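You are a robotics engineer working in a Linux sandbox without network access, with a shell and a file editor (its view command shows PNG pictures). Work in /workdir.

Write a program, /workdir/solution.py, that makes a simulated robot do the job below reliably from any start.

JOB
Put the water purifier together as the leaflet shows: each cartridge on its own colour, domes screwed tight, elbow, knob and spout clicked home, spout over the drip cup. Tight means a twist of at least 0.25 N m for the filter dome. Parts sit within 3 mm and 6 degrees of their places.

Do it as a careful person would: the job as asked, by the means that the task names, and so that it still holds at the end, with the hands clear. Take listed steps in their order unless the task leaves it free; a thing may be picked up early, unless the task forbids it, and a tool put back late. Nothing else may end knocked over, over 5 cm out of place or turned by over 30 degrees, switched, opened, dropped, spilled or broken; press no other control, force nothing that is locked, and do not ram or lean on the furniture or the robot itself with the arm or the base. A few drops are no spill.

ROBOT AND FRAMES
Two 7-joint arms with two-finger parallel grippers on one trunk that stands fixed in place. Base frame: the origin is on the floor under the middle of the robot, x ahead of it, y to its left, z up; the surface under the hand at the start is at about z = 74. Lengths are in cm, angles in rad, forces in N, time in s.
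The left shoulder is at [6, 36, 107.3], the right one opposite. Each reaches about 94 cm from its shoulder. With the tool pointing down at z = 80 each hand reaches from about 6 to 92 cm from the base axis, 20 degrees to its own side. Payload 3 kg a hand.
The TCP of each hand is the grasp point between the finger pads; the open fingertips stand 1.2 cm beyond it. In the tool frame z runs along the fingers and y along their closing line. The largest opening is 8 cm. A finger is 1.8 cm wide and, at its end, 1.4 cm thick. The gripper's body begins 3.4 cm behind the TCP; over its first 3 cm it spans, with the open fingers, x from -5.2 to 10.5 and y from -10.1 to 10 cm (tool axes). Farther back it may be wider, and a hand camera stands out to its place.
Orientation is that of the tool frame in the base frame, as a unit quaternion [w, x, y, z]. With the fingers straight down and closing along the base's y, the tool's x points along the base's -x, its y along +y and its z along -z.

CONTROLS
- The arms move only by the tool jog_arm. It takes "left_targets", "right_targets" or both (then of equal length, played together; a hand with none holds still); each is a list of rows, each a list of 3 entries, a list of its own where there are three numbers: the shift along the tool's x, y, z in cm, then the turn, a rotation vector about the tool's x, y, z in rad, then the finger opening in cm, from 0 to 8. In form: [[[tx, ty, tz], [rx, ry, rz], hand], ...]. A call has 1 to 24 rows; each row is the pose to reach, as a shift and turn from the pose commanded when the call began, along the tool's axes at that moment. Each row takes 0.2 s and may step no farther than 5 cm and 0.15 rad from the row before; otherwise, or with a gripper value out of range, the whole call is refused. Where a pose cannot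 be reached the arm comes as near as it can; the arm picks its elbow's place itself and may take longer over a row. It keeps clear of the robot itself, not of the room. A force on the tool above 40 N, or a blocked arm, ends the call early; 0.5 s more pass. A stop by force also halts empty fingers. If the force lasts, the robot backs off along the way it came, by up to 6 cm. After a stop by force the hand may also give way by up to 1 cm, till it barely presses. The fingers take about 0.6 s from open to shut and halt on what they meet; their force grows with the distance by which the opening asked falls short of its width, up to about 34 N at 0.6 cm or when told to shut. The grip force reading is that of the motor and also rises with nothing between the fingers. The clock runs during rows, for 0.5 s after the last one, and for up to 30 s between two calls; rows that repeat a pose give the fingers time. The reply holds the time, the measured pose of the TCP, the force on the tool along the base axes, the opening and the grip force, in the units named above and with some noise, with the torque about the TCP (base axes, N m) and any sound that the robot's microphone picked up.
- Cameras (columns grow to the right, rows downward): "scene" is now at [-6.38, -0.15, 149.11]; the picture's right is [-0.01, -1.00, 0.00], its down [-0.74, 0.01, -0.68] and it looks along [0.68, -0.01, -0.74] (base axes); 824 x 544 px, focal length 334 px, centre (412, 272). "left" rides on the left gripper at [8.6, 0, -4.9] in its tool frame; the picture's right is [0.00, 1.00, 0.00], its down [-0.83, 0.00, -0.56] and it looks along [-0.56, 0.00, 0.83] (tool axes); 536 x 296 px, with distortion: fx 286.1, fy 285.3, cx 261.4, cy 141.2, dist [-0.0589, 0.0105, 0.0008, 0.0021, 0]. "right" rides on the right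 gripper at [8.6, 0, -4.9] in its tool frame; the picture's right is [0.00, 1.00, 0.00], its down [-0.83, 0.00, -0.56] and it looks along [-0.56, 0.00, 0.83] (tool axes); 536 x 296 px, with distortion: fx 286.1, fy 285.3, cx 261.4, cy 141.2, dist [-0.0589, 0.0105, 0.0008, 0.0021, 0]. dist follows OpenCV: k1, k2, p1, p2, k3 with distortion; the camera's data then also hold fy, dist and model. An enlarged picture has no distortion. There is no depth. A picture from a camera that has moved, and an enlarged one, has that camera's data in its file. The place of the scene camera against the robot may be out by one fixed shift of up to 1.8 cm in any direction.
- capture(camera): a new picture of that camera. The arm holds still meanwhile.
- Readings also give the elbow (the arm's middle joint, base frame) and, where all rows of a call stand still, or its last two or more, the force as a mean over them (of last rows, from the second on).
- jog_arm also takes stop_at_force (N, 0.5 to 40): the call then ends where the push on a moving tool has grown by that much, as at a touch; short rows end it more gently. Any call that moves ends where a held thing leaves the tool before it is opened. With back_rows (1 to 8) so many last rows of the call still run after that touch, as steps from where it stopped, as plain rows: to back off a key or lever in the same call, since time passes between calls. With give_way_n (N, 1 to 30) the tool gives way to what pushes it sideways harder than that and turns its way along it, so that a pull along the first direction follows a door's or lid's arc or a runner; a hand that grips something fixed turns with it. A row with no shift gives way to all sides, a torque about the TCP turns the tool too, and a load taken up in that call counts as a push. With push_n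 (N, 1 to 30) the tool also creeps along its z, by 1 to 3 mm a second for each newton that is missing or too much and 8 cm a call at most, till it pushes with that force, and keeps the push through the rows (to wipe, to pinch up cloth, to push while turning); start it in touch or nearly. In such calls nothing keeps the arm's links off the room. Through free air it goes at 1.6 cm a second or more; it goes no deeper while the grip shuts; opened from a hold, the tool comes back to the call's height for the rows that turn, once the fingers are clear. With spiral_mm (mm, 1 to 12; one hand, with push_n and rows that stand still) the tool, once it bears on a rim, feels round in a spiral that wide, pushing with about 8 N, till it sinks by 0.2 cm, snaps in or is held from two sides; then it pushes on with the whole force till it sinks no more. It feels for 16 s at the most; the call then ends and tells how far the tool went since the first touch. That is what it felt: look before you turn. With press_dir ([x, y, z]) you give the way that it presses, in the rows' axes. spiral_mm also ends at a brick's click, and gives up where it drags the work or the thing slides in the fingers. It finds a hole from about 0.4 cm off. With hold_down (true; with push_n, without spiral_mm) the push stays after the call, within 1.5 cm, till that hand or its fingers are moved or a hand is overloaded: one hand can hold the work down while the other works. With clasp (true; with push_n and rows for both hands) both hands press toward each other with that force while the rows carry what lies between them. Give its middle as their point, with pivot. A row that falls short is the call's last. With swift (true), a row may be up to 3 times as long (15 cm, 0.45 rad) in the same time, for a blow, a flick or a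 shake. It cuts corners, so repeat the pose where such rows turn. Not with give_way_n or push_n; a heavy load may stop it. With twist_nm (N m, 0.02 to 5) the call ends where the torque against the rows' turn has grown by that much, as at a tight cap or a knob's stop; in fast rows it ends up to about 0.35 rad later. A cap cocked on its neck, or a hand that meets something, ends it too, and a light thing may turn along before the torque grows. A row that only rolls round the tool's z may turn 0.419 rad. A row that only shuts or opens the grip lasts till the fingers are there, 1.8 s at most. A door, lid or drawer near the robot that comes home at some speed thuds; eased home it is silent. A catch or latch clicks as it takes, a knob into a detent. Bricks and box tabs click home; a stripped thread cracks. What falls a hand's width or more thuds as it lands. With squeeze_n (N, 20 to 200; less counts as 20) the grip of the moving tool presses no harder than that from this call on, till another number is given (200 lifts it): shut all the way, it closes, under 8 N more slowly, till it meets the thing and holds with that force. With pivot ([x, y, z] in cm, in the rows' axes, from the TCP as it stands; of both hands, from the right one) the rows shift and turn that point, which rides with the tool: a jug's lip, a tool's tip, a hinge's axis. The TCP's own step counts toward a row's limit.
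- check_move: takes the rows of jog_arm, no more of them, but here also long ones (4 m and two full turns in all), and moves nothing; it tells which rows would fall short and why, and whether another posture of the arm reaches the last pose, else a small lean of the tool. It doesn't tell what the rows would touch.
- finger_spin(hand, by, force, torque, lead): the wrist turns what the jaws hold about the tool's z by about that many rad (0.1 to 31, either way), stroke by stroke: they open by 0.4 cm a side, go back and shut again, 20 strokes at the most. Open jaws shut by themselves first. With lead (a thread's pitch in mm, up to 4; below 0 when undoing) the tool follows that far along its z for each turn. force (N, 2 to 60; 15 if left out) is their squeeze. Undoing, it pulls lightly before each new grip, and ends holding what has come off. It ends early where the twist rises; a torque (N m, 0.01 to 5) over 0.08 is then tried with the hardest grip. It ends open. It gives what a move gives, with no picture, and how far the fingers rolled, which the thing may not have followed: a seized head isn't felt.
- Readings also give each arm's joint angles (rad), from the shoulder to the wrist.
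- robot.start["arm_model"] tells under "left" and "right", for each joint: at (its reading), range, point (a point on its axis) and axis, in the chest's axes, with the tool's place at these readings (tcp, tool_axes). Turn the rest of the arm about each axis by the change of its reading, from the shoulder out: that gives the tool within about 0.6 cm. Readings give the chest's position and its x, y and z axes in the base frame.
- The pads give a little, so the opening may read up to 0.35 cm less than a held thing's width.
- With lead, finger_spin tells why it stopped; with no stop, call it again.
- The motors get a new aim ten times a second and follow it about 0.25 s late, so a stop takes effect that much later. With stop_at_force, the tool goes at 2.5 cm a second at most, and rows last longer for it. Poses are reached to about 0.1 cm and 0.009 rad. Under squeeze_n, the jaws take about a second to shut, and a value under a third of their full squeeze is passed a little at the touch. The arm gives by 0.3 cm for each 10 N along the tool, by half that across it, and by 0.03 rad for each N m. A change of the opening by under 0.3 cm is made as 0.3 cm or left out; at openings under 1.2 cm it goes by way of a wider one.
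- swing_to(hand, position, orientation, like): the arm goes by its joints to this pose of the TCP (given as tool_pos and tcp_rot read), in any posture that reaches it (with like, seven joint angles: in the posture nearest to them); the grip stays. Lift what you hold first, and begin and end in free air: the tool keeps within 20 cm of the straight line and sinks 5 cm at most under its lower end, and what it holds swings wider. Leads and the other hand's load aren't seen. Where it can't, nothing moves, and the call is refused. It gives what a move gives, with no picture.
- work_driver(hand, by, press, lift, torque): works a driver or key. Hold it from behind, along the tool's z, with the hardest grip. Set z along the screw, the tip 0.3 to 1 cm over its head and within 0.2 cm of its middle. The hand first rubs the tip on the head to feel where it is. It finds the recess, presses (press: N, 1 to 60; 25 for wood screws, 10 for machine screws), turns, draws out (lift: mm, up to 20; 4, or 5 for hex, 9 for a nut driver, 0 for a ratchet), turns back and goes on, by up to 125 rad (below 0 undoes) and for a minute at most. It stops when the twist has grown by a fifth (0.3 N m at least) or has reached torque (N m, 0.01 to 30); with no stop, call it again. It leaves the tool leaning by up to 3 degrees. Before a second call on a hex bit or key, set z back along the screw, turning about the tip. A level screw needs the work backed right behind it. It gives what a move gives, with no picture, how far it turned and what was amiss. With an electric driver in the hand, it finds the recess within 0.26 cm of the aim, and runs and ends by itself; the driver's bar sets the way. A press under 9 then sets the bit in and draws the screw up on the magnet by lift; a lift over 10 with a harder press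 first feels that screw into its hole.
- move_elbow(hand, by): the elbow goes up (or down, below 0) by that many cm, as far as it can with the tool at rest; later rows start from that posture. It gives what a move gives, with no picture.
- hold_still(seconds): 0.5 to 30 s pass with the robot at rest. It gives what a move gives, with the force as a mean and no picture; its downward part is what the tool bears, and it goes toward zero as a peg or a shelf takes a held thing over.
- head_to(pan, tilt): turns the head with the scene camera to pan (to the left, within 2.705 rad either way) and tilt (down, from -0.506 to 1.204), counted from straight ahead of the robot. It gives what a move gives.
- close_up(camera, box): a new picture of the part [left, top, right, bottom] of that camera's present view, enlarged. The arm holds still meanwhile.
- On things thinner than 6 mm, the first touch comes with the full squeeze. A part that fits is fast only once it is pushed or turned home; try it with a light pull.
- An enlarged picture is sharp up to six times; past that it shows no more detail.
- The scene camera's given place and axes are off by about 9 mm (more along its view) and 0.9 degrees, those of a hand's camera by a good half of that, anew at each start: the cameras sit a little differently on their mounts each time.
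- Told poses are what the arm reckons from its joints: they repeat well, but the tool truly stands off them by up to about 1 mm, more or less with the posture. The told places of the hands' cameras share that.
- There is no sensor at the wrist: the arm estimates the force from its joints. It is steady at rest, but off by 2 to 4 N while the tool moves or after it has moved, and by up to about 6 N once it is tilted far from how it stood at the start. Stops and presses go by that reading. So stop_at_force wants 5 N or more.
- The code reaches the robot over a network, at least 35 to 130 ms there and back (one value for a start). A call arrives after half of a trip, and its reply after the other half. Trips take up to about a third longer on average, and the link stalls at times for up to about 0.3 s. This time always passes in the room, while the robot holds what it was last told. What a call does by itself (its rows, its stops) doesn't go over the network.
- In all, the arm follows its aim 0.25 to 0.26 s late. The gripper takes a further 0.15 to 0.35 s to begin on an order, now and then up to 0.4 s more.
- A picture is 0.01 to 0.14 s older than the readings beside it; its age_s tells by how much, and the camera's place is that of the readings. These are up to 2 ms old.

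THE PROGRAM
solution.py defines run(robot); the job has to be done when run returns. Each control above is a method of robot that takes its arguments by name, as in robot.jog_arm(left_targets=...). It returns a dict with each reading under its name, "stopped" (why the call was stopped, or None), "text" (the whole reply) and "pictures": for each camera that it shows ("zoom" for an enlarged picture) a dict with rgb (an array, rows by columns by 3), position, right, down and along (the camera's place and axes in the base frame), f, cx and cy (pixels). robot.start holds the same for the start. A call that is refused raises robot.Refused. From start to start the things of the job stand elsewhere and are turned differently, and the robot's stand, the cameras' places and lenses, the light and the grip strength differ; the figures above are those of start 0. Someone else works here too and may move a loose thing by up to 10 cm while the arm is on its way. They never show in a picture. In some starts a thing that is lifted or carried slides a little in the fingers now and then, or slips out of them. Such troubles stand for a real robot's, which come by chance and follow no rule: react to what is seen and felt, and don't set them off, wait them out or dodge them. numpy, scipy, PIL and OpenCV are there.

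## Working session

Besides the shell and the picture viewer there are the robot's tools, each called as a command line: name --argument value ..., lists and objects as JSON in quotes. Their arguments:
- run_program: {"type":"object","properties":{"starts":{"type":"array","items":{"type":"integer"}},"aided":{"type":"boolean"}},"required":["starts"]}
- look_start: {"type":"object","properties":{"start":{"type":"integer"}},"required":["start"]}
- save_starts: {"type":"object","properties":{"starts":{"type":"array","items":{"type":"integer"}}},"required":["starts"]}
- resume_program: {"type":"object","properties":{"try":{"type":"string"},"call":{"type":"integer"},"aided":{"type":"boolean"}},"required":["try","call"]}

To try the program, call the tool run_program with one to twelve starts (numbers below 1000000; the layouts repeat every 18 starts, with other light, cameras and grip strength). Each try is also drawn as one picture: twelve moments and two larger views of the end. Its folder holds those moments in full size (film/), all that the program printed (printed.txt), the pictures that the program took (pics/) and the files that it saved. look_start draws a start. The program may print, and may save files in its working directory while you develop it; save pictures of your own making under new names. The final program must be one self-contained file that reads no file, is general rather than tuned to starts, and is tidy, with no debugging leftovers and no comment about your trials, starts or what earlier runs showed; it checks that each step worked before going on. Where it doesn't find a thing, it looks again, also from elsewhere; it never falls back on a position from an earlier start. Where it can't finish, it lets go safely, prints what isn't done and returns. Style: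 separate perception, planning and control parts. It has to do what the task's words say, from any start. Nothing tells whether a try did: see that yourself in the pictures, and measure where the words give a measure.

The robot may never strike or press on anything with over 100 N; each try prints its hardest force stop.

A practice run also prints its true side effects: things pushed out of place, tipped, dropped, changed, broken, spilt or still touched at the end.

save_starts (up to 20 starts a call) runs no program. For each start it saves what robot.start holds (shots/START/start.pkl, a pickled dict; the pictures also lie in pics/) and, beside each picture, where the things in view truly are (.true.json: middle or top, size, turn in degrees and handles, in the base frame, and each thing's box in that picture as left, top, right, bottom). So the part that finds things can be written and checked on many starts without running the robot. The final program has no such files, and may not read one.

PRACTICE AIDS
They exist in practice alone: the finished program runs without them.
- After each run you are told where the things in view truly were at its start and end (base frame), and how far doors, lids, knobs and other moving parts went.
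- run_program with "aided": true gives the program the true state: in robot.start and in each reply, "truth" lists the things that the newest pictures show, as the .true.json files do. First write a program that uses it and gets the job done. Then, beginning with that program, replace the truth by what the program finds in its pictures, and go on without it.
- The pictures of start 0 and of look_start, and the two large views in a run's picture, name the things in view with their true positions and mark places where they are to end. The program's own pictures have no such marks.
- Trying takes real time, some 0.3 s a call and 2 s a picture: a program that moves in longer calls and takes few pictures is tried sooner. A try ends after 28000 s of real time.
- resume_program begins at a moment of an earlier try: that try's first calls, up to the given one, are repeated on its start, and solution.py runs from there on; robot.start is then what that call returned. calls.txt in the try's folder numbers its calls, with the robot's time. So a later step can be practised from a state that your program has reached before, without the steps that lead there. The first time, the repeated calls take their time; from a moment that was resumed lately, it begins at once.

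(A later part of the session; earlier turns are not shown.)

```bash
cd /workdir && tail -42 runs/039*/log.txt | cut -c1-130; cat src/h_plan.py
```

```text
 196     jog_a r 2  [73.91, -11.15, 89.14] F [1.2, 1.0, -3.7] w 6.72 M 0.16 
 196 twist 0.02 0.24 0.18
 203     jog_a r 2 {'squeeze_n': 20} [73.91, -11.15, 89.14] F [1.2, 1.0, -3.8] w 5.2 M 0.16 
 235     jog_a r 14 {'twist_nm': 0.4} [73.72, -11.15, 89.04] F [-5.9, -2.4, -0.8] w 5.2 M 0.4 
 242     jog_a r 2  [73.71, -11.15, 89.04] F [2.0, -0.7, -1.6] w 6.72 M 0.37 
 245     jog_a r 8  [73.87, -11.17, 88.97] F [0.4, -0.3, -2.3] w 6.72 M 0.08 
 246     jog_a r 1  [73.88, -11.17, 88.98] F [0.1, -0.9, -2.7] w 6.72 M 0.07 
 252     jog_a r 2 {'squeeze_n': 20} [73.89, -11.15, 89.12] F [-0.5, -1.6, 0.0] w 5.28 M 0.07 
 279     jog_a r 15 {'twist_nm': 0.4} [73.71, -11.16, 88.97] F [-6.9, 0.3, 3.1] w 5.28 M 0.39 
 285     jog_a r 2  [73.7, -11.16, 88.96] F [0.5, 0.7, -0.5] w 6.72 M 0.41 
 289     jog_a r 8  [73.89, -11.17, 88.93] F [0.7, 0.4, -2.0] w 6.72 M 0.45 
 290     jog_a r 1  [73.88, -11.19, 88.79] F [0.9, 0.7, -2.1] w 6.72 M 0.49 
 291     jog_a r 1  [73.88, -11.18, 88.79] F [0.9, 0.7, -2.0] w 6.72 M 0.5 
 298     jog_a r 2 {'squeeze_n': 20} [73.89, -11.16, 88.8] F [1.2, -0.1, -1.8] w 5.28 M 0.49 
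 321     jog_a r 16 {'twist_nm': 0.4} [73.74, -11.16, 88.69] F [-3.9, -0.6, -1.2] w 5.28 M 0.27 
 327     jog_a r 2  [73.73, -11.16, 88.69] F [1.4, 0.8, -1.3] w 6.68 M 0.24 
 329     jog_a r 8  [73.83, -11.12, 88.72] F [1.2, -0.6, -3.1] w 6.68 M 0.24 
 330     jog_a r 1  [73.91, -11.19, 88.78] F [1.3, -0.8, -2.8] w 6.68 M 0.23 
 331     jog_a r 1  [73.81, -11.19, 88.74] F [1.7, 0.1, -2.6] w 6.68 M 0.12 
 339     jog_a r 2 {'squeeze_n': 20} [73.81, -11.14, 88.75] F [1.8, 0.1, -2.6] w 5.16 M 0.12 
 373     jog_a r 16 {'twist_nm': 0.4} [73.83, -11.15, 88.62] F [-0.6, 0.7, -0.5] w 5.16 M 0.34 
 377     jog_a r 2  [73.83, -11.15, 88.62] F [-0.3, 1.3, -0.5] w 6.68 M 0.39 
 379     jog_a r 8  [73.85, -11.17, 88.58] F [-0.2, 0.5, -2.0] w 6.68 M 0.37 
 386     jog_a r 2 {'squeeze_n': 20} [73.84, -11.17, 88.58] F [-0.4, 0.7, -2.0] w 5.28 M 0.36 
 409     jog_a r 16 {'twist_nm': 0.4} [73.81, -11.15, 88.43] F [-3.3, -0.2, -1.3] w 5.28 M 0.13 
 414     jog_a r 2  [73.83, -11.15, 88.46] F [-1.6, 0.1, -1.3] w 6.68 M 0.17 
 416     jog_a r 8  [73.79, -11.1, 88.43] F [0.8, 0.8, -0.9] w 6.68 M 0.33 
 417     jog_a r 1  [73.84, -11.16, 88.45] F [0.3, 0.6, -0.8] w 6.68 M 0.36 
 421     jog_a r 2 {'squeeze_n': 20} [73.83, -11.15, 88.45] F [0.4, 0.7, -0.8] w 5.28 M 0.32 
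 430     jog_a r 15 {'twist_nm': 0.4} [73.84, -11.17, 88.45] F [0.8, 0.6, -0.3] w 5.24 M 0.42 stopped in row 4 (right hand): the t
 435     jog_a r 2  [73.84, -11.17, 88.44] F [-0.2, 0.3, -0.5] w 6.72 M 0.25 
 437     jog_a r 2  [73.82, -11.26, 88.45] F [2.1, 1.3, -0.9] w 6.72 M 0.3 
 438     jog_a r 1  [73.85, -11.15, 88.44] F [2.3, 1.2, -1.4] w 6.72 M 0.28 
 448     jog_a r 2 {'squeeze_n': 200} [73.87, -11.14, 88.4] F [3.9, 3.0, -1.3] w 5.2 M 0.05 
 454     jog_a r 1  [73.87, -11.14, 88.39] F [2.3, 0.4, 0.0] w 5.2 M 0.17 
 459     jog_a r 1  [73.87, -11.14, 88.39] F [1.3, -1.3, -1.6] w 5.2 M 1.02 
 464     jog_a r 2  [73.87, -11.14, 88.39] F [1.4, 1.0, -1.2] w 6.68 M 0.16 
 464 twist 0.86 0.28 1.02
 464 screwed 0.91 of 0.92 True
 466     jog_a r 2  [73.87, -11.14, 88.39] F [1.4, 1.1, -1.2] w 7.4 M 0.15 
 468     jog_a r 3  [73.86, -11.12, 89.85] F [1.7, 1.4, -2.8] w 7.4 M 0.37 
 469     jog_a r 2  [73.85, -11.13, 94.47] F [0.2, -0.5, -4.5] w 7.4 M 0.27 
# ======================================================================================
# Planning: grips, regrips, viewpoints and ways through the air
# ======================================================================================

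FAR = 6.0                  # a gap beyond which nothing matters
HEADROOM = 3.5             # kept over the tallest part, and from the walls, between two jobs
STEEPEST = np.radians(68)  # how far a hand may lean
PARKED = np.array([0.0, -0.9, 0.0, 1.9, 0.0, 1.1, -0.8])
MAST = cylinder(8.0, 0, 165, pose((-10, 0, 0)))
FINGERS = 2 * len(FINGER_BALLS)

# A visit of a hand to a part: the part's pose, the tool's pose, and the posture there.
Visit = namedtuple("Visit", "hand grip part tool posture cost")
# A place for a part: its pose when it is let go, its pose after that, what it sits in, and how deep.
Berth = namedtuple("Berth", "release rest seat depth cost", defaults=[None, 0.0, 0.0])
# What a hand holds, and that part's pose in the tool's frame.
Load = namedtuple("Load", "thing grip frame")
# A move of a thing from a visit to a berth, and the skill that makes it.
Move = namedtuple("Move", "cost thing visit berth skill", defaults=["carry"])
FARTHEST = 78.5            # from a shoulder, for a hand that brings a dome straight down
STROKE = 3.2               # how far the fingertips go at a time as they roll a part


class Setback(Exception):
    """A step did not go as planned."""


def gaps(centres, radii, solids):
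    """How far each ball is from the nearest of the solids."""
    nearest = np.full(centres.shape[:-1], FAR + np.max(radii))
    if nearest.size:
        flat = centres.reshape(-1, 3)
        low, high = flat.min(0), flat.max(0)
        for solid in solids:
            extent = np.abs(solid.frame[:3, :3]) @ solid.half + solid.radius + FAR / 2 + np.max(radii)
            if np.all(solid.frame[:3, 3] + extent > low) and np.all(solid.frame[:3, 3] - extent < high):
                nearest = np.minimum(nearest, distances(solid, centres))
    return np.minimum(nearest - radii, FAR)


def raised(frames, heights):
    return pose(np.multiply.outer(heights, EZ)) @ frames


def backed(tools, lengths):
    return tools @ pose(np.multiply.outer(-np.asarray(lengths), EZ))


def effort(postures, others):
    return norm((postures - others) * JOINT_WEIGHTS)


def other_hand(hand):
    return HANDS[1 - HANDS.index(hand)]


def paced(frames, stride, twist=0.125):
    """Evenly spaced poses along a way, none farther from the one before than the stride and the twist."""
    errors = pose_errors(frames[1:], frames[:-1])
    marks = np.r_[0, np.cumsum(np.maximum(100 * norm(errors[:, :3]) / stride, norm(errors[:, 3:]) / twist) + 1e-6)]
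    places = np.interp(np.linspace(0, marks[-1], int(marks[-1]) + 2)[1:], marks, np.arange(len(frames)))
    legs = np.minimum(places.astype(int), len(frames) - 2)
    return np.array([blend(frames[leg], frames[leg + 1], [place - leg])[0] for leg, place in zip(legs, places)])


class Planner:
    """Chooses where the hands go. It reads the world and the robot's state, and moves nothing."""

    def __init__(self, world, state):
        self.world, self.state, self.arms = world, state, state.arms
        self.failed = []           # poses of the tool that are not worth a second try

    def among(self, things, clutter=()):
        """A planner for the table with only these things on it, and with more clutter."""
        other = copy.copy(self)
        other.world = copy.copy(self.world)
        other.world.things, other.world.clutter = list(things), self.world.clutter + list(clutter)
        return other

    # ---- Clearance ----

    def swept_balls(self, hand):
        """The balls round the open gripper and what it holds, in the tool's frame."""
        load, balls = self.state.loads[hand], gripper_balls(8.0)
        if load is None:
            return np.vstack([balls, gripper_balls(0.0)[:FINGERS]])
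        hull = apply(load.frame, load.thing.kind.shape.hull)
        return np.vstack([gripper_balls(load.grip.width), np.column_stack([hull, np.zeros(len(hull))])])

    def held_things(self):
        return [load.thing for load in self.state.loads.values() if load]

    def robot_solids(self, hand, other_posture):
        return [MAST] + self.arms[other_hand(hand)].body(other_posture, 8.0)

    def arm_gap(self, hand, postures, obstacles, other_posture=PARKED):
        """The arm's least gap to the obstacles and to the rest of the robot, less what it must keep."""
        arm = self.arms[hand]
        centres, radii = arm.ball_centres(postures), arm.balls[:, 3] + np.where(arm.links < 5, 2.5, 1.2)
        return np.min([gaps(centres[..., which, :], radii[which] + doubt, solids).min(-1) for which, doubt, solids in
                       ((arm.links > 0, self.world.doubt, obstacles + [self.world.table_top()]),
                        (arm.links > 0, 0.0, self.robot_solids(hand, other_posture)), (arm.links > 2, -1.5, arm.column))], 0)

    def air_gap(self, hand, postures, alone=False):
        """How much room the arm, its hand and its load have to spare above the parts; alone, with the other arm parked."""
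        world, balls = self.world, self.swept_balls(hand)
        other = PARKED if alone else self.state.posture(other_hand(hand))
        room = world.tall_obstacles() + [world.slab(*self.held_things())]
        centres, radii = apply(self.arms[hand].tool(postures), balls[:, :3]), balls[:, 3] + 2.0
        return np.min([gaps(centres, radii + world.doubt, room).min(-1), self.arm_gap(hand, postures, room, other),
                       gaps(centres, radii, self.robot_solids(hand, other) + self.arms[hand].column).min(-1)], 0)

    def aloft(self, tools, balls):
        """The tool's poses raised over the parts, and then drawn away from the walls."""
        lowest = (apply(tools, balls[..., :3])[..., 2] - balls[..., 3]).min(-1)
        above = raised(tools, np.maximum(self.world.ceiling(*self.held_things()) + HEADROOM - lowest, 0))
        wall_gap = gaps(apply(above, balls[..., :3]), balls[..., 3], self.world.tall_obstacles()).min(-1)
        away = np.multiply.outer(np.maximum(HEADROOM - wall_gap, 0), self.world.table[:3, :3] @ (-1, 1, 0))
        return above, pose(away) @ above

    def way_down(self, hand, visit):
        """The poses from the air down to a visit."""
        start = visit.tool if self.state.loads[hand] else backed(visit.tool, visit.grip.back)
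        above, entry = self.aloft(start, self.swept_balls(hand))
        return np.array([entry, above, start, visit.tool])

    def can_follow(self, hand, way, posture, *without):
        postures, arrives = self.arms[hand].follow(paced(way, 4.0), posture)
        return bool(arrives and self.arms[hand].freedom(postures).min() > 0.05
                    and self.arm_gap(hand, postures, self.world.obstacles(*without)).min() > -0.7)

    def roll_range(self, hand, tool):
        """The angles, less than half a turn apart, between which the hand can roll about the z of a pose that it is near."""
        arm, balls, obstacles = self.arms[hand], gripper_balls(8.0)[FINGERS:], self.world.obstacles(*self.held_things())
        tools = tool @ spin(np.outer(np.arange(1, 31) / 10, (-1, 1)))
        postures = arm.follow(tools, np.tile(self.state.posture(hand), (2, 1)))[0]
        free = ((arm.freedom(postures) > 0.08) & (self.arm_gap(hand, postures, obstacles) > 0)
                & (gaps(apply(tools, balls[:, :3]), balls[:, 3], obstacles).min(-1) > 0.5))
        back, ahead = np.maximum(np.logical_and.accumulate(free).sum(0) / 10, 0.25)
        back = min(back, max(1.5, 3.0 - ahead))
        return -back, min(ahead, 3.0 - back)

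    # ---- Visits ----

    def hand_costs(self, thing, parts, tools, grips):
        """What it costs that the open hand comes down to the tool's poses; endless where it would touch something."""
        kind, balls = thing.kind, gripper_balls(np.array([grip.opening for grip in grips]))
        starts = backed(tools, [grip.back for grip in grips])
        ways = np.concatenate([tools[None], raised(starts, np.array([[0.6], [2.0], [4.5], [8.0]]))])
        centres, radii = apply(ways, balls[..., :3]), balls[0, :, 3]
        gap = gaps(centres, radii, self.world.solids(thing) + self.world.clutter).min(0)
        wall_gap = (gaps(centres[::4], radii, self.world.walls).min(2) + [[0.4], [-0.3]]).min(0)      # the last bit is felt
        finger_gap, hand_gap = gap[:, :FINGERS].min(1) + kind.slack, np.minimum(gap[:, FINGERS:].min(1), wall_gap)
        own_gap = gaps(apply(inverse(parts) @ ways, balls[..., :3]), radii, kind.shape.solids).min((0, 2))
        unchecked = kind is RING or thing in self.held_things()
        costs = 1.5 * ramp(finger_gap, 0.8, 0.1) + 1.5 * ramp(hand_gap, 2.5, 0.5)
        costs += 1.2 * (1 + tools[:, 2, 2]) + 1.5 * np.abs(tools[:, 2, 1])
        for failure in self.failed:
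            costs += np.interp(norm(pose_errors(tools, failure) * (30, 30, 30, 1, 1, 1)), (0.1, 0.2, 0.6, 0.8), (5, 2, 2, 0))
        return np.where((finger_gap > 0.1) & (hand_gap > 0.5) & ((own_gap > 0.1) | unchecked), costs, np.inf)

    def arm_costs(self, hand, thing, parts, tools, grips):
        """For each swivel and pose of the tool a posture and its cost, which is endless if it cannot be had."""
        arm, hull = self.arms[hand], thing.kind.shape.hull
        postures, arrives = arm.postures_for(tools)
        costs, good = np.full(arrives.shape, np.inf), np.nonzero(arrives & (arm.freedom(postures) > 0.08))
        if len(good[0]):
            tools, parts = tools[good[1]], parts[good[1]]
            lift = np.maximum(self.world.ceiling(thing) + HEADROOM - apply(parts, hull)[..., 2].min(1), 0)
            way, rises = arm.follow(raised(tools, np.outer([0, 0.33, 0.67, 1], lift)), postures[good])
            starts = backed(tools, np.array([grip.back for grip in grips])[good[1]])
            rises &= arm.solve(starts, postures[good], 5)[1]
            gap, freedom = self.arm_gap(hand, way, self.world.obstacles(thing)).min(0), arm.freedom(way).min(0)
            jumpy = effort(way[1:], way[:-1]).max(0)
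            cost = 0.35 * effort(way[0], EASY_POSTURE) + ramp(gap, 3, 0) + 1.5 * ramp(freedom, 0.4, 0.08) + 0.6 * jumpy
            costs[good] = np.where(rises & (gap > 0) & (freedom > 0.08) & (jumpy < 1.0), cost, np.inf)
        return postures, costs

    def visits(self, thing, frames, grips, hands=HANDS, every=1):
        """For each pose of the part, the visits that can be made to it with the grips."""
        parts = frames[:, None] @ thing.kind.symmetries[::every]
        tools = parts[:, :, None] @ np.array([grip.frame for grip in grips])
        balls = gripper_balls(np.array([grip.opening for grip in grips]))
        floor_gap = (np.einsum("fsgk,gbk->fsgb", tools[..., 2, :3], balls[..., :3]) - balls[..., 3]
                     + tools[..., 2, 3:] - TABLE_Z)
        node, spun, which = np.nonzero((-tools[..., 2, 2] > np.cos(STEEPEST)) & (floor_gap[..., FINGERS:].min(-1) > 0.5)
                                       & (floor_gap.min(-1) + thing.kind.slack > 0.05))
        found = [[] for _ in frames]
        for start in range(0, len(node), 400):
            some = np.s_[start:start + 400]
            rows = [node[some], parts[node[some], spun[some]], tools[node[some], spun[some], which[some]], which[some]]
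            costs = self.hand_costs(thing, rows[1], rows[2], [grips[index] for index in rows[3]])
            nodes, poses, places, indices, costs = (row[np.isfinite(costs)] for row in (*rows, costs))
            for hand in hands if len(nodes) else ():
                postures, more = self.arm_costs(hand, thing, poses, places, [grips[index] for index in indices])
< truncated lines 238-299 >
...ians([0, 15, -15, 22, -22, 30, -30, -35, 45, 55, 62]), EY)
        turns = (pose(axes=self.world.walls[0].frame[:3, :3]) @ spin(np.arange(24) * np.pi / 12)[:, None] @ leans @ DOWN)
        corners = np.multiply.outer(-0.9 * np.sign(np.round(turns[..., 2, 0], 3)), EX) + 1.2 * EZ
        turns, moves = (turns @ pose(-corners)).reshape(-1, 4, 4), []
        for cost, shift in self.ways_out(thing) if np.ptp(thing.hull[:, 2]) < 6.5 else ():
            plumb = middle - 0.6 * thing.rolls * unit(shift) + np.arange(8, 0, -0.02)[:, None] * EZ
            top = plumb[np.argmax(gaps(plumb, 0.0, thing.solids) < 0)]
            if thing.rolls:
                tools = pose(top + 0.5 * EZ) @ turns
                moves += self.slides(thing, tools, [SHUT] * len(tools), STROKE * unit(shift), cost, "roll_out")
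            for bite in () if thing.rolls else np.unique(np.minimum((1.3, 0.7), top[2] - TABLE_Z - 0.15)):
                moves += self.slides(thing, *self.pinches(thing, pose(top - bite * EZ) @ turns), shift, cost - bite, "drag")
        return moves

    def pinches(self, thing, tools):
        """The poses shifted along their closing lines till the part is in the middle, and the grips that go round it."""
        points = apply(inverse(tools), thing.hull)
        near = np.abs(points[..., 0]) < np.abs(points[..., 0]).min(1, keepdims=True) + 2.2
        low, high = np.where(near, points[..., 1], np.inf).min(1), np.where(near, points[..., 1], -np.inf).max(1)
        grips = [SHUT._replace(width=width, opening=min(width + 1.3, 8.0), back=2.0) for width in high - low]
        return tools @ pose(np.outer((low + high) / 2, EY)), grips

    def slides(self, thing, tools, grips, shift, cost, skill):
        """For each hand the best move that begins at one of the tool's poses and shifts the part so."""
        parts, onward, moves = np.tile(thing.pose, (len(tools), 1, 1)), pose(shift), []
        costs = cost + self.hand_costs(thing, parts, tools, grips) + 0.5 * self.hand_costs(thing, onward @ parts, onward @ tools, grips)
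        costs[(apply(tools, HAND_BALLS[:, :3])[..., 2] - HAND_BALLS[:, 3]).min(1) < TABLE_Z + (1.0 if thing.rolls else 0.3)] = np.inf
        some = np.nonzero(np.isfinite(costs))[0]
        for hand in HANDS if len(some) else ():
            postures, more = self.arm_costs(hand, thing, parts[some], tools[some], [grips[index] for index in some])
            more += costs[some] + np.where(self.arms[hand].solve(onward @ tools[some], postures, 5)[1], 0, np.inf)
            best = np.unravel_index(more.argmin(), more.shape)
            visit = Visit(hand, grips[some[best[1]]], thing.pose, tools[some[best[1]]], postures[best], more[best])
            moves.append(Move(visit.cost, thing, visit, Berth(onward @ thing.pose, onward @ thing.pose), skill))
        return [move for move in moves if np.isfinite(move.cost)]

    # ---- Where to put a part down on its way ----

    def free_spots(self, thing, crews, size, later=None, count=4):
        """Places on the table, well apart, with room for that size and within easy reach of one hand of each crew."""
        world = self.world
        spots = world.table_points(2.0, 3 + size)
        obstacles = world.obstacles(thing) + (later.world.obstacles(thing) if later else [])
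        room, tall = (np.min([distances(solid, spots + height * EZ) for solid in obstacles], 0) for height in (1, 7))
        reach = np.max([np.min([norm(spots[:, :2] - self.arms[hand].shoulder[:2]) for hand in crew], 0) for crew in crews], 0)
        worth = (np.minimum(room, size + 5) + 0.5 * np.minimum(tall, 14) + 0.5 * np.minimum(world.inset(spots), 12)
                 - 0.2 * np.maximum(np.abs(reach - 55) - 10, 0) - 0.04 * norm(spots - thing.centre)
                 - 0.06 * norm(spots - world.the(BASE).centre) - 6 * (reach > FARTHEST))
        worth[(room < min(size, 3.0) + 1.5) | (reach > FARTHEST + 8)] = -np.inf
        chosen = []
        while len(chosen) < count and np.isfinite(worth.max()):
            chosen.append(spots[worth.argmax()])
            worth[norm(spots - chosen[-1]) < 14] = -np.inf
        return chosen

    def berths(self, thing, crews, every_rest, later=None):
        """Places where the part can wait for a new grip: upright ones, or in every way that it can rest."""
        kind, world, berths = thing.kind, self.world, []
        rests = [(rest, rest) for rest in kind.rests if every_rest != (rest[2, 2] > 0.999)] + kind.flops * every_rest
        size = kind.shape.size if every_rest else min(kind.shape.size, 3.0)
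        for rank, spot in enumerate(self.free_spots(thing, crews, size, later)):
            for release, rest in rests:
                for frame in pose(spot) @ kind.headings(rest, np.pi / 4):
                    hull = apply(frame @ rest, kind.shape.hull)
                    if gaps(hull, 0.0, world.obstacles(thing)).min() > 1.5:
                        berths.append(Berth(frame @ release, frame @ rest, None, 0.0, 0.15 * rank + 0.5 * every_rest))
        for holder, hole in world.holes() if kind.plug and not every_rest else ():
            if gaps(hole[:3, 3] + EZ, 0.0, world.solids(thing, holder)) > 2.6:
                for frame in hole @ spin(np.arange(18) * np.pi / 9):
                    if gaps(apply(frame, kind.shape.hull), 0.0, world.obstacles(thing, holder)).min() > 0.6:
                        berths.append(Berth(frame, frame, holder, 1.2, 0.5))
        return berths

    def makeshifts(self, hand):
        """Places on the table for the load as it hangs in the hand, whether or not it can rest so."""
        load = self.state.loads[hand]
        frame = load.thing.kind.grounded(pose(axes=(self.state.tool(hand) @ load.frame)[:3, :3]))
        lift = max(-np.min(apply(frame @ inverse(load.frame), self.swept_balls(hand)[:, :3])[:, 2] - self.swept_balls(hand)[:, 3]) + 0.6, 0)
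        return [Berth(raised(place, lift), place) for spot in self.free_spots(load.thing, [[hand]], load.thing.kind.shape.size)
                for place in pose(spot) @ spin(np.arange(8) * np.pi / 4) @ frame]

    # ---- Transfers ----

    def cheapest(self, visits, grips):
        """The least cost of the visits, for each hand and grip."""
        table, index = np.full((len(HANDS), len(grips)), np.inf), {id(grip): at for at, grip in enumerate(grips)}
        for visit in visits:
            cell = HANDS.index(visit.hand), index[id(visit.grip)]
            table[cell] = min(table[cell], visit.cost)
        return table

    def best_pair(self, picks, places):
        """The pick that goes best with one of the places."""
        def total(pick):
            fitting = [place for place in places if place.hand == pick.hand and place.grip is pick.grip]
            onward = min((place.cost + 0.3 * effort(place.posture, pick.posture) for place in fitting), default=np.inf)
            there = effort(pick.posture, self.state.posture(pick.hand))
            return pick.cost + onward + 0.25 * there + 0.5 * (pick.hand != self.state.busy_hand)
        return min(((total(pick), pick) for pick in picks), key=lambda pair: pair[0], default=(np.inf, None))

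    def transfer(self, thing, goal, later=None):
        """The next move on the cheapest way to the goal, with the cost of the whole way; None if there is none.

        Given a planner for a later time, the part is only put where it can be taken from then.
        """
        grips, extra, picks = thing.kind.grips, 3.0, self.picks(thing)
        ends = self.visits(thing, goal.release[None], [grip for grip in grips if grip.final])[0]
        (cost, pick), berth = self.best_pair(picks, [] if later else ends), goal
        berths, places, takes = [], [], []
        for every_rest in (False, True):
            if cost < 9 + 6 * every_rest or not picks or not ends:
                break
            more = self.berths(thing, [{visit.hand for visit in visits} for visits in (picks, ends)], every_rest, later)
            if not more:
                continue
            arriving = self.visits(thing, np.array([each.release for each in more]), grips, every=2)
            berths, places = berths + more, places + arriving
            takes += [found if np.allclose(each.rest, each.release) and not later
                      else (later or self).visits(thing, each.rest[None], grips, every=2)[0]
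                      for each, found in zip(more, arriving)]
            put, take = (np.array([self.cheapest(found, grips) for found in each]) for each in (places, takes))
            put += np.array([each.cost + extra for each in berths])[:, None, None]
            onward = self.cheapest(ends, grips)
            for _ in range(3):
                to_go = (take + onward).min((1, 2))
                onward = np.minimum(onward, (put + to_go[:, None, None]).min(0))
            totals = (self.cheapest(picks, grips) + put).min((1, 2)) + to_go
            for index in np.argsort(totals)[:6]:
                first, visit = self.best_pair(picks, places[index])
                total = first + berths[index].cost + extra + to_go[index]
                if total < cost:
                    cost, pick, berth = total, visit, berths[index]
        return Move(cost, thing, pick, berth) if np.isfinite(cost) else None

    def placing(self, hand, berths):
        """The best visit by which the hand can leave its load at one of the berths, and that berth."""
        thing, grip, frame = self.state.loads[hand]
        planned = inverse(grip.frame)
        slid = pose_errors(unspun(frame, planned) if thing.kind.shape.fold > 1 else frame, planned)
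        nearly = norm(slid * (100, 100, 100, 5, 5, 5)) < 0.8
        for held in [grip._replace(frame=inverse(frame))] + [grip] * int(nearly):
            found = self.visits(thing, np.array([berth.release for berth in berths]), [held], [hand])
            choices = [(visit.cost + berth.cost + 0.3 * effort(visit.posture, self.state.posture(hand)), visit, berth)
                       for berth, visits in zip(berths, found) for visit in visits]
            if choices:
                return min(choices, key=lambda choice: choice[0])[1:]
        return None, None

    # ---- Viewpoints ----

    def viewpoint(self, hand, points, distance, earlier=(), then=None, seen_thing=None, apart=0.6):
        """A posture from which the hand's camera sees the points, from another side than the earlier views."""
        arm, world, target, now = self.arms[hand], self.world, points.mean(0), self.state.posture(hand)
        turns = (spin(np.arange(12) * np.pi / 6)[:, None] @ spin(np.radians([0, -20, 20, 40]), EY) @ DOWN).reshape(-1, 4, 4)
        turns = np.concatenate([turns, pose(axes=arm.tool(np.array([now, now if then is None else then]))[:, :3, :3])])
        offsets = [(0, 0, 1), (-0.45, 0, 1), (0.45, 0, 1), (0, -0.25, 1)][:4 if norm(points - target).max() < 8 else 1]
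        rays = ((turns @ CAMERA_MOUNT)[:, None, :3, :3] @ unit(offsets)[..., None]).reshape(-1, 3)
        turns, balls = np.repeat(turns, len(offsets), 0), self.swept_balls(hand)
        tools = pose(target - apply(turns, CAMERA_MOUNT[:3, 3])) @ turns
        lowest = (apply(tools, balls[:, :3])[..., 2] - balls[:, 3]).min(1)
        far = np.maximum(distance, (world.ceiling() + HEADROOM + world.doubt - lowest) / np.maximum(-rays[:, 2], 0.3))
        tools, eyes = pose(-far[:, None] * rays) @ tools, target - far[:, None] * rays
        lines = points + np.linspace(0.04, 0.7, 16)[:, None, None, None] * (eyes[:, None] - points)
        hidden = (gaps(lines, 0.0, world.obstacles(seen_thing)).min(0) < -0.1).mean(1)
        costs = 4 * hidden + 0.06 * (far - distance) + 2 * np.abs(-rays[:, 2] - 0.86) + 5 * (-rays[:, 2] < 0.55)
        for view in earlier:
            costs += 6 * ramp(angle_between(rays, target - view.eye), apart, 0)
        postures, arrives = (np.concatenate([first[None], rest]) for first, rest in
                             zip(arm.solve(tools, np.tile(now, (len(tools), 1))), arm.postures_for(tools)))
        costs = costs + 0.5 * effort(postures, now) + 0.2 * effort(postures, EASY_POSTURE)
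        costs += 0.08 * max(norm(target[:2] - arm.shoulder[:2]) - 65, 0)
        if then is not None:
            costs += 0.4 * effort(postures, then)
        costs[~arrives | (arm.freedom(postures) < 0.15)] = np.inf
        order = np.argsort(costs.ravel())[:np.isfinite(costs).sum()]
        candidates = postures.reshape(-1, 7)[order]
        clear = self.air_gap(hand, candidates, alone=True) > 0.5 if len(order) else np.zeros(0, bool)
        return (costs.ravel()[order][clear][0], candidates[clear][0]) if clear.any() else (np.inf, None)

    # ---- Ways through the air ----

    def route(self, hand, goal):
        """Close-set postures that lead to the goal above the parts and clear of the walls."""
        arm, start = self.arms[hand], self.state.posture(hand)
        ends, middle = np.array([start, goal]), np.array([52, arm.shoulder[1] * 0.4, 0])
        need, best = min(0.0, self.air_gap(hand, ends).min() - 0.2), (-np.inf, None)
        tools, detours = arm.tool(ends), [[]]
        for up, inward in ((5, 0.1), (10, 0.3), (18, 0.6), (28, 1.0)):
            shifts = (middle - tools[:, :3, 3]) * (inward, inward, 0) + up * EZ
            eased = arm.follow(pose(np.multiply.outer([0.33, 0.67, 1], shifts)) @ tools, ends)[0][-1]
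            detours += [[eased.mean(0)], list(eased)]
        detours += [[eased[0], via, eased[1]] for via in (EASY_POSTURE - (0, 0.4, 0, 0, 0, 0, 0), PARKED)] + [[PARKED]]
        for detour in detours:
            corners = [start, *detour, goal]
            postures = np.vstack([start] + [np.linspace(a, b, int(np.abs(b - a).max() / 0.06) + 2)[1:]
                                            for a, b in zip(corners, corners[1:])])
            gap = self.air_gap(hand, postures).min()
            if gap >= need:
                return postures
            best = max(best, (gap, postures), key=lambda pair: pair[0])
        if best[0] < need - 1.0:
            raise Setback("no clear way through the air")
        return best[1]

    def glide(self, hand, route):
        """Poses that lead the tool along the route, straight if possible; None if the arm would not follow well."""
        arm = self.arms[hand]
        curved, need = arm.tool(route), min(0.0, self.air_gap(hand, route).min() - 0.2)
        straight = pose(np.linspace(curved[0, :3, 3], curved[-1, :3, 3], len(route)), curved[:, :3, :3])
        for way in (straight, curved):
            tools = paced(way, 4.0)
            postures, arrives = arm.follow(tools, route[0])
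            steps = np.abs(np.diff(np.vstack([route[0], postures]), axis=0)).max()
            if (arrives and steps < 0.3 and arm.freedom(postures).min() > min(0.05, arm.freedom(route[0]))
                    and np.abs(postures[-1] - route[-1]).max() < 0.9 and self.air_gap(hand, postures).min() >= need):
                return tools
        return None
```

```bash
cd /workdir && for r in 99 85; do n=$(grep -n "cannot come down" runs/037_start$r/log.txt | cut -d: -f1); sed -n "$((n-16)),$((n+3))p" runs/037_start$r/log.txt | cut -c1-170; echo; done; grep -c "cannot come down" runs/03[4-7]*/log.txt | tr '\n' ' '
```

```text
3277     jog_a r 4  [59.26, 3.01, 78.94] F [-0.1, 0.4, 1.2] w 2.92 
3277 home True left 0.01
3286     jog_a r 2  [59.26, 3.01, 78.94] F [0.4, 0.4, 1.1] w 4.5 
3289     jog_a r 6  [58.75, 2.62, 81.78] F [-0.7, 0.3, -1.0] w 4.5 
3292     jog_a r 6  [58.71, 2.65, 94.67] F [0.5, -0.3, -0.5] w 4.5 
3295     jog_a r 2  [54.3, 0.15, 94.59] F [0.2, 1.1, -0.5] w 4.5 
3299     jog_a r 9  [59.1, -2.82, 94.51] F [-1.0, 1.2, 0.6] w 4.5 
3301 seat #288 purifier base 0.25 sh0.17 sn0.87 e0599089 [65.02, -0.82, 77.1] tilt 0 moved [0.05, -0.01, 0.0, 0.0, 0.0, -0.04]
3301 check #288 knob 0.53 sh1.00 sn0.82 e9789969 [59.22, 3.01, 78.2] tilt 1 moved [0.0, 0.01, 0.03, 0.62, -0.08, 0.0]
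3309     swing r   [75.42, -16.2, 94.09] F [-0.1, 0.3, 1.1] w 4.5 
3310     swing r   [77.09, -18.31, 94.59] F [0.9, 0.8, -0.1] w 4.5 
3313     jog_a r 9  [77.19, -10.29, 94.37] F [0.8, 0.6, 1.3] w 4.5 
3314 inspect #290 hose elbow 0.74 sh1.00 sn0.79 e9899989 [83.74, -14.7, 74.97] tilt 90 
3318 PLAN hose elbow | hose elbow 27.2 right grip 86 lean 55 drag ([81.9, -16.6, 75.0], None) clock 1378.2
3325     jog_a r 13  [83.29, -15.6, 94.6] F [0.7, 1.3, 1.2] w 4.5 
3327     swing r   [83.22, -15.68, 94.51] F [2.0, 1.2, 1.9] w 4.5 
3327 SETBACK the right arm cannot come down from where it is
3328     jog_a r 1  [83.23, -15.71, 94.58] F [1.1, 0.9, 1.7] w 4.5 
3328     jog_a r 1  [83.22, -15.71, 94.58] F [0.9, 0.9, 1.7] w 4.5 
3335     jog_a r 22  [55.02, -29.12, 152.37] F [1.0, -0.3, 3.1] w 4.5 

3694 find #345 drip grid 0.36 sh0.78 sn0.59 e4636498 [66.77, -11.44, 77.44] tilt 145 
3694 find #345 drip grid 0.29 sh0.81 sn0.71 e3533298 [66.7, -11.43, 77.45] tilt 145 
3694 find #345 drip grid 0.33 sh0.81 sn0.61 e2635498 [66.71, -11.43, 77.46] tilt 145 
3701     jog_a r 6  [42.46, -31.16, 95.55] F [-0.2, 1.1, -0.8] w 6.96 
3704 find #346 drip grid 0.36 sh0.71 sn0.88 e7650599 [25.56, -62.7, 75.08] tilt 0 
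3704 find #346 drip grid 0.35 sh0.71 sn0.87 e7540599 [25.56, -62.71, 75.07] tilt 0 
3704 find #346 drip grid 0.35 sh0.71 sn0.88 e7540599 [25.56, -62.71, 75.07] tilt 0 
3711     jog_a r 7  [36.7, -55.92, 94.73] F [1.0, -0.5, 1.7] w 6.96 
3716     jog_a r 18  [40.6, -63.99, 94.72] F [1.4, 2.2, -1.4] w 6.96 
3717 inspect #348 drip grid 0.52 sh1.00 sn0.57 e6645699 [25.74, -63.02, 75.05] tilt 1 
3723     jog_a r 13  [31.97, -51.55, 94.55] F [1.9, 0.7, 1.7] w 6.96 
3724 inspect #350 drip grid 0.52 sh1.00 sn0.46 e7764599 [25.82, -63.06, 75.06] tilt 3 
3726 PLAN drip grid | drip grid 6.5 right grip 2 lean 12 carry goal clock 1518.5
3728     swing r   [28.81, -56.36, 94.29] F [1.2, -0.1, 0.0] w 6.96 
3730     swing r   [26.15, -59.71, 94.4] F [0.6, 0.6, -0.7] w 6.96 
3732     swing r   [24.76, -61.31, 94.76] F [1.6, 0.9, -0.6] w 6.96 
3732 SETBACK the right arm cannot come down from where it is
3733     jog_a r 1  [24.77, -61.31, 94.76] F [1.8, 1.1, -0.7] w 6.96 
3734     jog_a r 1  [24.76, -61.31, 94.76] F [1.7, 0.8, -0.7] w 6.96 
3735     jog_a l 1  [36.57, 36.03, 158.23] F [-1.9, -1.7, 1.7] w 1.25 

runs/034_start54/log.txt:0 runs/034_start55/log.txt:0 runs/034_start62/log.txt:0 runs/034_start63/log.txt:0 runs/034_start70/log.txt:0 runs/035_start72/log.txt:0 runs/035_start76/log.txt:0 runs/035_start81/log.txt:0 runs/035_start83/log.txt:0 runs/035_start87/log.txt:0 runs/036_start91/log.txt:5 runs/036_start92/log.txt:0 runs/036_start93/log.txt:0 runs/036_start97/log.txt:0 runs/036_start98/log.txt:0 runs/037_start84/log.txt:0 runs/037_start85/log.txt:1 runs/037_start86/log.txt:0 runs/037_start88/log.txt:0 runs/037_start89/log.txt:0 runs/037_start99/log.txt:1 
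```

```bash
cd /workdir && cat exp/p1.py; cat src/f_arm.py
```

```text
"offline planner test on the surveyed worlds"
from data import *
KINDS={k.name:k for k in KIT+[BASE,BOARD,BLOCK,LEAFLET]}
class State:
    def __init__(s): s.arms=ARMS; s.loads={h:None for h in HANDS}; s.busy_hand='right'; s.q={h:PARKED.copy() for h in HANDS}
    def posture(s,h): return s.q[h]
def world_of(n):
    d=pickle.load(open(f'/workdir/exp/world{n}.pkl','rb')); W=World(); W.doubt=0
    W.things=[Thing(KINDS[k],T) for k,T in d['things']]; W.table=d['table']; W.table_bounds=d['bounds']; W.walls=[Solid(*s) for s in d['walls']]; W.clutter=[Solid(*s) for s in d['clutter']]
    return W
def lean(T): return int(np.degrees(np.arccos(np.clip(-T[2,2],-1,1))))
def test(n,stop=None,noise=0):
    W=world_of(n); W.paint={0:'white',1:'black',2:'orange'}; S=State(); P=Planner(W,S); TT=Tactics(W,P); out=[]; t0=time.time(); N=0
    rng=np.random.default_rng(noise)
    for t in W.parts:
        if noise: t.pose=nudged(t.pose,np.r_[rng.normal(size=2)*.08,0,0,0,rng.normal()*.01],t.centre)
    for i,k in enumerate(W.missing()): W.things.append(Thing(k,W.the(BASE).pose@pose((-12-8*i,-25.5,0))@k.rests[0]))
    for si,step in enumerate(TT.steps):
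        s=step.kind.name[-5:]+':'; plain=True
        for k in range(16):
            goal=TT.goal_of(step); m=TT.next_move(step,goal)
            if m is None:
                t=[t for t in TT.loose() if t.kind is step.kind][0]; plain=False
                if stop and stop in t.kind.name: return W,P,TT,t,goal
                s+='FAIL(picks %d ends %d at %s tilt %d)'%(len(P.picks(t)),len(P.visits(t,goal.release[None],[g for g in t.kind.grips if g.final])[0]),t.centre.round(),180-lean(t.pose)); break
            if os.environ.get('V'): print('%.0f'%(time.time()-t0),step.kind.name,'|',m.thing.kind.name,m.thing.centre.round(),m.berth.rest[:3,3].round(),'%.0f'%m.cost,m.visit.grip is TIPS,flush=True)
            t,pick,b=m.thing,m.visit,m.berth; N+=1; S.q[pick.hand]=pick.posture; S.busy_hand=pick.hand
            if t.kind is not step.kind: s+='[%s]'%t.kind.name[-5:]; plain=False
            if k==0: s+='%.0f'%m.cost
            if pick.grip is TIPS:
                s+='~%d'%lean(pick.tool); t.pose=blend(t.pose,b.rest,[.5 if t.kind is DOME else .9])[0]; plain=False; continue
            if t.kind is BASE: s+='HAUL%.1f'%norm(b.rest[:3,3]-t.pose[:3,3]); W.move(t,b.rest); continue
            s+='%s%d%s'%(pick.hand[0],lean(pick.tool),'' if b is goal else 'H' if b.seat else 'T')
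            if pick.cost>6: s+='!%.0f'%pick.cost; plain=False
            if b is goal: break
            t.pose=b.rest
        else: s+='LOOP'; plain=False; t=[t for t in TT.loose() if t.kind is step.kind][0]
        t.pose=goal.rest; t.home=step
        if not plain or k>2: out.append(s)
    print(n,'%.0fs %d moves'%(time.time()-t0,N),' '.join(out),flush=True)
def load_world(d):
    W=World(); W.doubt=0
    W.things=[Thing(KINDS[k],T) for k,T in d['things']]; W.table=d['table']; W.table_bounds=d['bounds']; W.walls=[Solid(*s) for s in d['walls']]; W.clutter=[Solid(*s) for s in d['clutter']]
    for t,h in zip(W.things,d.get('homes',[])): t.home=h
    return W
def load_view(run,n):
    d=pickle.load(open(glob.glob(f'/workdir/runs/{run}*/v/{n:03d}.pkl')[0],'rb')); d['rgb']=cv2.imdecode(d['jpg'],1); cam=Camera(); cam.mount_error=d['mount']; cam.table_tone=d['tone']
    S=State(); S.q=d['q']; W=load_world(d['world']); return View(d,cam,body_of(d,d['cam'])),W,S,d
def end(run,name='end.pkl'):
    W=load_world(pickle.load(open(glob.glob(f'/workdir/runs/{run}*/{name}')[0],'rb'))); W.paint={0:'white',1:'black',2:'orange'}; S=State(); P=Planner(W,S); TT=Tactics(W,P)
    for t in W.things: t.home=None if t.home is None else TT.steps[t.home]
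    return W,P,TT
def nm(t): return '%s%s'%(t.kind.name[-5:],t.centre[:2].round().astype(int).tolist())
def trace():
    depth=[0]
    for cls,name in ((Tactics,'clearing'),(Tactics,'aside'),(Planner,'transfer'),(Planner,'strokes')):
        def wrap(f,name=name):
            def g(self,part,*a,**k):
                t0=time.time(); print('  '*depth[0]+name,nm(part),getattr(a[0],'__name__','') if a else ''); depth[0]+=1; r=f(self,part,*a,**k); depth[0]-=1
                print('  '*depth[0]+'->',(len(r) if isinstance(r,list) else r and (nm(r.thing),round(r.cost,1))),'%.0fs'%(time.time()-t0)); return r
            g.__name__=name; return g
        setattr(cls,name,wrap(getattr(cls,name)))
if __name__=='__main__':
    for n in eval(sys.argv[1]): test(n,noise=int(sys.argv[2]) if len(sys.argv)>2 else 0)
# ======================================================================================
# The arms: kinematics, and the balls that wrap them
# ======================================================================================

CAMERA_MOUNT = pose((8.6, 0, -4.9), np.array([(0, 1, 0), (-0.8265, 0, -0.563), (-0.563, 0, 0.8265)]).T)
EASY_POSTURE = np.array([0, 0.1, 0, 2.1, 0, 1.0, -0.8])
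JOINT_WEIGHTS = np.array([1.0, 1.0, 1.0, 0.8, 0.5, 0.5, 0.35])

# Balls in the tool's frame as x, y, z and radius: the gripper's body, its block, the camera and the wrist.
HAND_BALLS = np.array([(0, y, -5.6, 2.25) for y in np.linspace(-8.3, 8.3, 11)]
                      + [(0, y, -7.6, 3.2) for y in np.linspace(-7.3, 7.3, 7)]
                      + [(-4.2, y, z, 1.25) for y in (-0.8, 0.8) for z in (-5.9, -7.6)]
                      + [(8.76, 0, -5.15, 1.9), (6.5, 0, -7.0, 1.3), (4.5, 0, -8.5, 1.6), (0, 0, -13, 4.8)]
                      + [(0, y, -12.6, 2.6) for y in (-6.5, 6.5)])
# Balls of one finger, with y counted from its pad.
FINGER_BALLS = np.array([(x, y, 0.9, 0.33) for x in (-0.6, 0, 0.6) for y in (0.33, 1.05)]
                        + [(x, 0.72, 0.0, 0.72) for x in (-0.25, 0.25)]
                        + [(0, 1.0, -1.1, 1.0), (0, 1.45, -2.3, 1.25)])


def gripper_balls(opening):
    """The balls of both fingers and of the hand in the tool's frame, for one opening or for each of several."""
    finger = FINGER_BALLS + np.multiply.outer(opening, [(0, 0.5, 0, 0)])
    body = np.broadcast_to(HAND_BALLS, np.shape(opening) + HAND_BALLS.shape)
    return np.concatenate([finger, finger * (1, -1, 1, 1), body], -2)


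def finger_solids(tool, opening):
    """The fingers as the hand's own camera sees them."""
    solids = []
    for side in (tool, tool @ spin(np.pi)):
        pad = side @ pose((0, opening / 2, 0))
        solids += [cuboid((-0.95, 0, -0.8), (0.95, 1.45, 1.25), pad), cuboid((-1.1, 0.3, -3.4), (1.1, 2.4, -0.8), pad)]
    return solids


def pose_errors(wanted, actual):
    """Shifts in m and turns in rad from the actual poses to the wanted ones."""
    twist = wanted[..., :3, :3] @ np.swapaxes(actual[..., :3, :3], -1, -2)
    sine = (twist - np.swapaxes(twist, -1, -2))[..., (2, 0, 1), (1, 2, 0)] / 2
    angle = np.arctan2(norm(sine), (np.trace(twist, axis1=-2, axis2=-1) - 1) / 2)
    return np.concatenate([(wanted - actual)[..., :3, 3] / 100, unit(sine) * angle[..., None]], -1)


class Arm:
    """One arm's kinematics. Postures are seven joint angles, or stacks of them."""

    def __init__(self, model, chest, inward):
        self.at, self.limits = np.array(model["at"]), np.array(model["range"]).T
        self.points, self.axes = apply(chest, model["point"]), unit(model["axis"]) @ chest[:3, :3].T
        self.tool_at = chest @ pose(model["tcp"], turn(turn_vector(np.transpose(model["tool_axes"]))))
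        self.screws = np.zeros((7, 4, 4))
        self.screws[:, :3, :3] = np.cross(np.eye(3), self.axes[:, None])
        self.screws[:, :3, 3] = np.cross(self.points, self.axes)
        self.shoulder = self.points[0]
        self.column = [cylinder(8.0, -34, 6, pose(self.shoulder)), cylinder(11.0, -34, -26, pose(self.shoulder))]
        self.links, self.balls = self.wrapping(inward)

    def wrapping(self, inward):
        """The balls round the arm at the model's posture, and the link that carries each."""
        shoulder, _, upper, elbow, wrist, _, flange = self.points
        back = unit((elbow - wrist) @ self.axes[4] * self.axes[4])
        panel, up = self.axes[5] * np.sign(self.axes[5] @ inward), -self.tool_at[:3, 2]
        balls = [(0, shoulder + side * self.axes[1], 6.3) for side in (-7, 7)]
        balls += [(1, shoulder + share * (upper - shoulder), 6.3) for share in (0.4, 0.6, 0.8)]
        balls += [(2, elbow + side * self.axes[3], 6.3) for side in (-5.5, 0, 5.5)]
        balls += [(4, wrist + far * back + side * panel, radius) for far, side, radius in
                  ((32, 0, 6.3), (26, 0, 6.0), (21, 2, 6.0), (16, 6, 4.8), (11, 8.5, 4.3), (6, 9, 4.3), (0, 8, 5.4))]
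        balls += [(5, wrist, 5.4), (5, flange + 14.2 * up, 5.2), (5, flange + 9 * up, 5.2)]
        return np.array([link for link, _, _ in balls]), np.array([(*centre, radius) for _, centre, radius in balls])

    def motions(self, postures):
        """How each link has moved from the model's posture."""
        angles = (postures - self.at)[..., None, None]
        motions = np.eye(4) + np.sin(angles) * self.screws + (1 - np.cos(angles)) * (self.screws @ self.screws)
        for joint in range(1, 7):
            motions[..., joint, :, :] = motions[..., joint - 1, :, :] @ motions[..., joint, :, :]
        return motions

    def tool(self, postures):
        return self.motions(postures)[..., 6, :, :] @ self.tool_at

    def ball_centres(self, postures):
        motions = self.motions(postures)[..., self.links, :3, :]
        return (motions[..., :3] @ self.balls[:, :3, None])[..., 0] + motions[..., 3]

    def body(self, posture, opening=None):
        """The arm as solids; given the opening, with its gripper."""
        balls = [ball(*pair) for pair in zip(self.ball_centres(posture), self.balls[:, 3])]
        if opening is not None:
            balls += carried(self.tool(posture), [ball(row[:3], row[3]) for row in gripper_balls(opening)])
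        return balls + self.column

    def freedom(self, postures):
        """How far the nearest joint is from its limit, or the arm from being stretched."""
        return np.minimum(np.minimum(postures - self.limits[0], self.limits[1] - postures).min(-1), postures[..., 3] - 0.5)

    def solve(self, tools, postures, rounds=25, easing=0):
        """Moves the postures by least steps to the tool's poses, as the robot does; tells which get there.

        For the first easing rounds the arm also uses its spare freedom to keep its joints off their limits.
        """
        postures = np.array(postures, float)
        for done in range(rounds + 1):
            motions = self.motions(postures)
            actual = motions[..., 6, :, :] @ self.tool_at
            errors = pose_errors(tools, actual)
            if done == rounds or (done >= easing and np.abs(errors).max() < 1e-4):
                break
            axes = (motions[..., :3, :3] @ self.axes[..., None])[..., 0]
            points = (motions[..., :3, :3] @ self.points[..., None])[..., 0] + motions[..., :3, 3]
            rates = np.concatenate([np.cross(axes, actual[..., None, :3, 3] - points) / 100, axes], -1)
            wish = (np.clip(postures, self.limits[0] + 0.45, self.limits[1] - 0.45) - postures)[..., None] * (done < easing)
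            back = np.swapaxes(rates, -1, -2)
            step = (wish + rates @ np.linalg.solve(back @ rates + 1e-4 * np.eye(6), errors[..., None] - back @ wish))[..., 0]
            step /= np.maximum(np.abs(step).max(-1, keepdims=True) / 0.35, 1)
            postures = np.clip(postures + step, *self.limits)
        return postures, norm(errors) < 2e-3

    def follow(self, tools, posture):
        """The postures that the arm takes as its tool passes through the poses, and whether it gets to all of them."""
        postures, arrives = [], True
        for tool in tools:
            posture, there = self.solve(tool, posture, 5)
            postures.append(posture)
            arrives = arrives & there
        return np.array(postures), arrives

    def postures_for(self, tools, swivels=(0.0, -0.7, 0.7, 1.3)):
        """For each swivel of the elbow and each pose a posture, and whether it reaches the pose."""
        seeds = np.tile(EASY_POSTURE, (len(swivels), len(tools), 1))
        reach, swivel = tools[:, :3, 3] - 20 * tools[:, :3, 2] - self.shoulder, np.array(swivels)[:, None]
        seeds[..., 0] = np.sign(self.axes[0, 2]) * np.arctan2(reach[:, 1], reach[:, 0]) + swivel
        seeds[..., 2] = -swivel * np.sign(self.axes[0] @ self.axes[2])
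        twist = np.swapaxes(self.tool(seeds)[..., :3, :3], -1, -2) @ tools[:, :3, :3]
        roll = np.arctan2(twist[..., 1, 0] - twist[..., 0, 1], twist[..., 0, 0] + twist[..., 1, 1])
        seeds[..., 6] += roll * np.sign(self.axes[6] @ self.tool_at[:3, 2])
        return self.solve(tools, np.clip(seeds, self.limits[0] + 0.2, self.limits[1] - 0.2), 22, easing=14)
```

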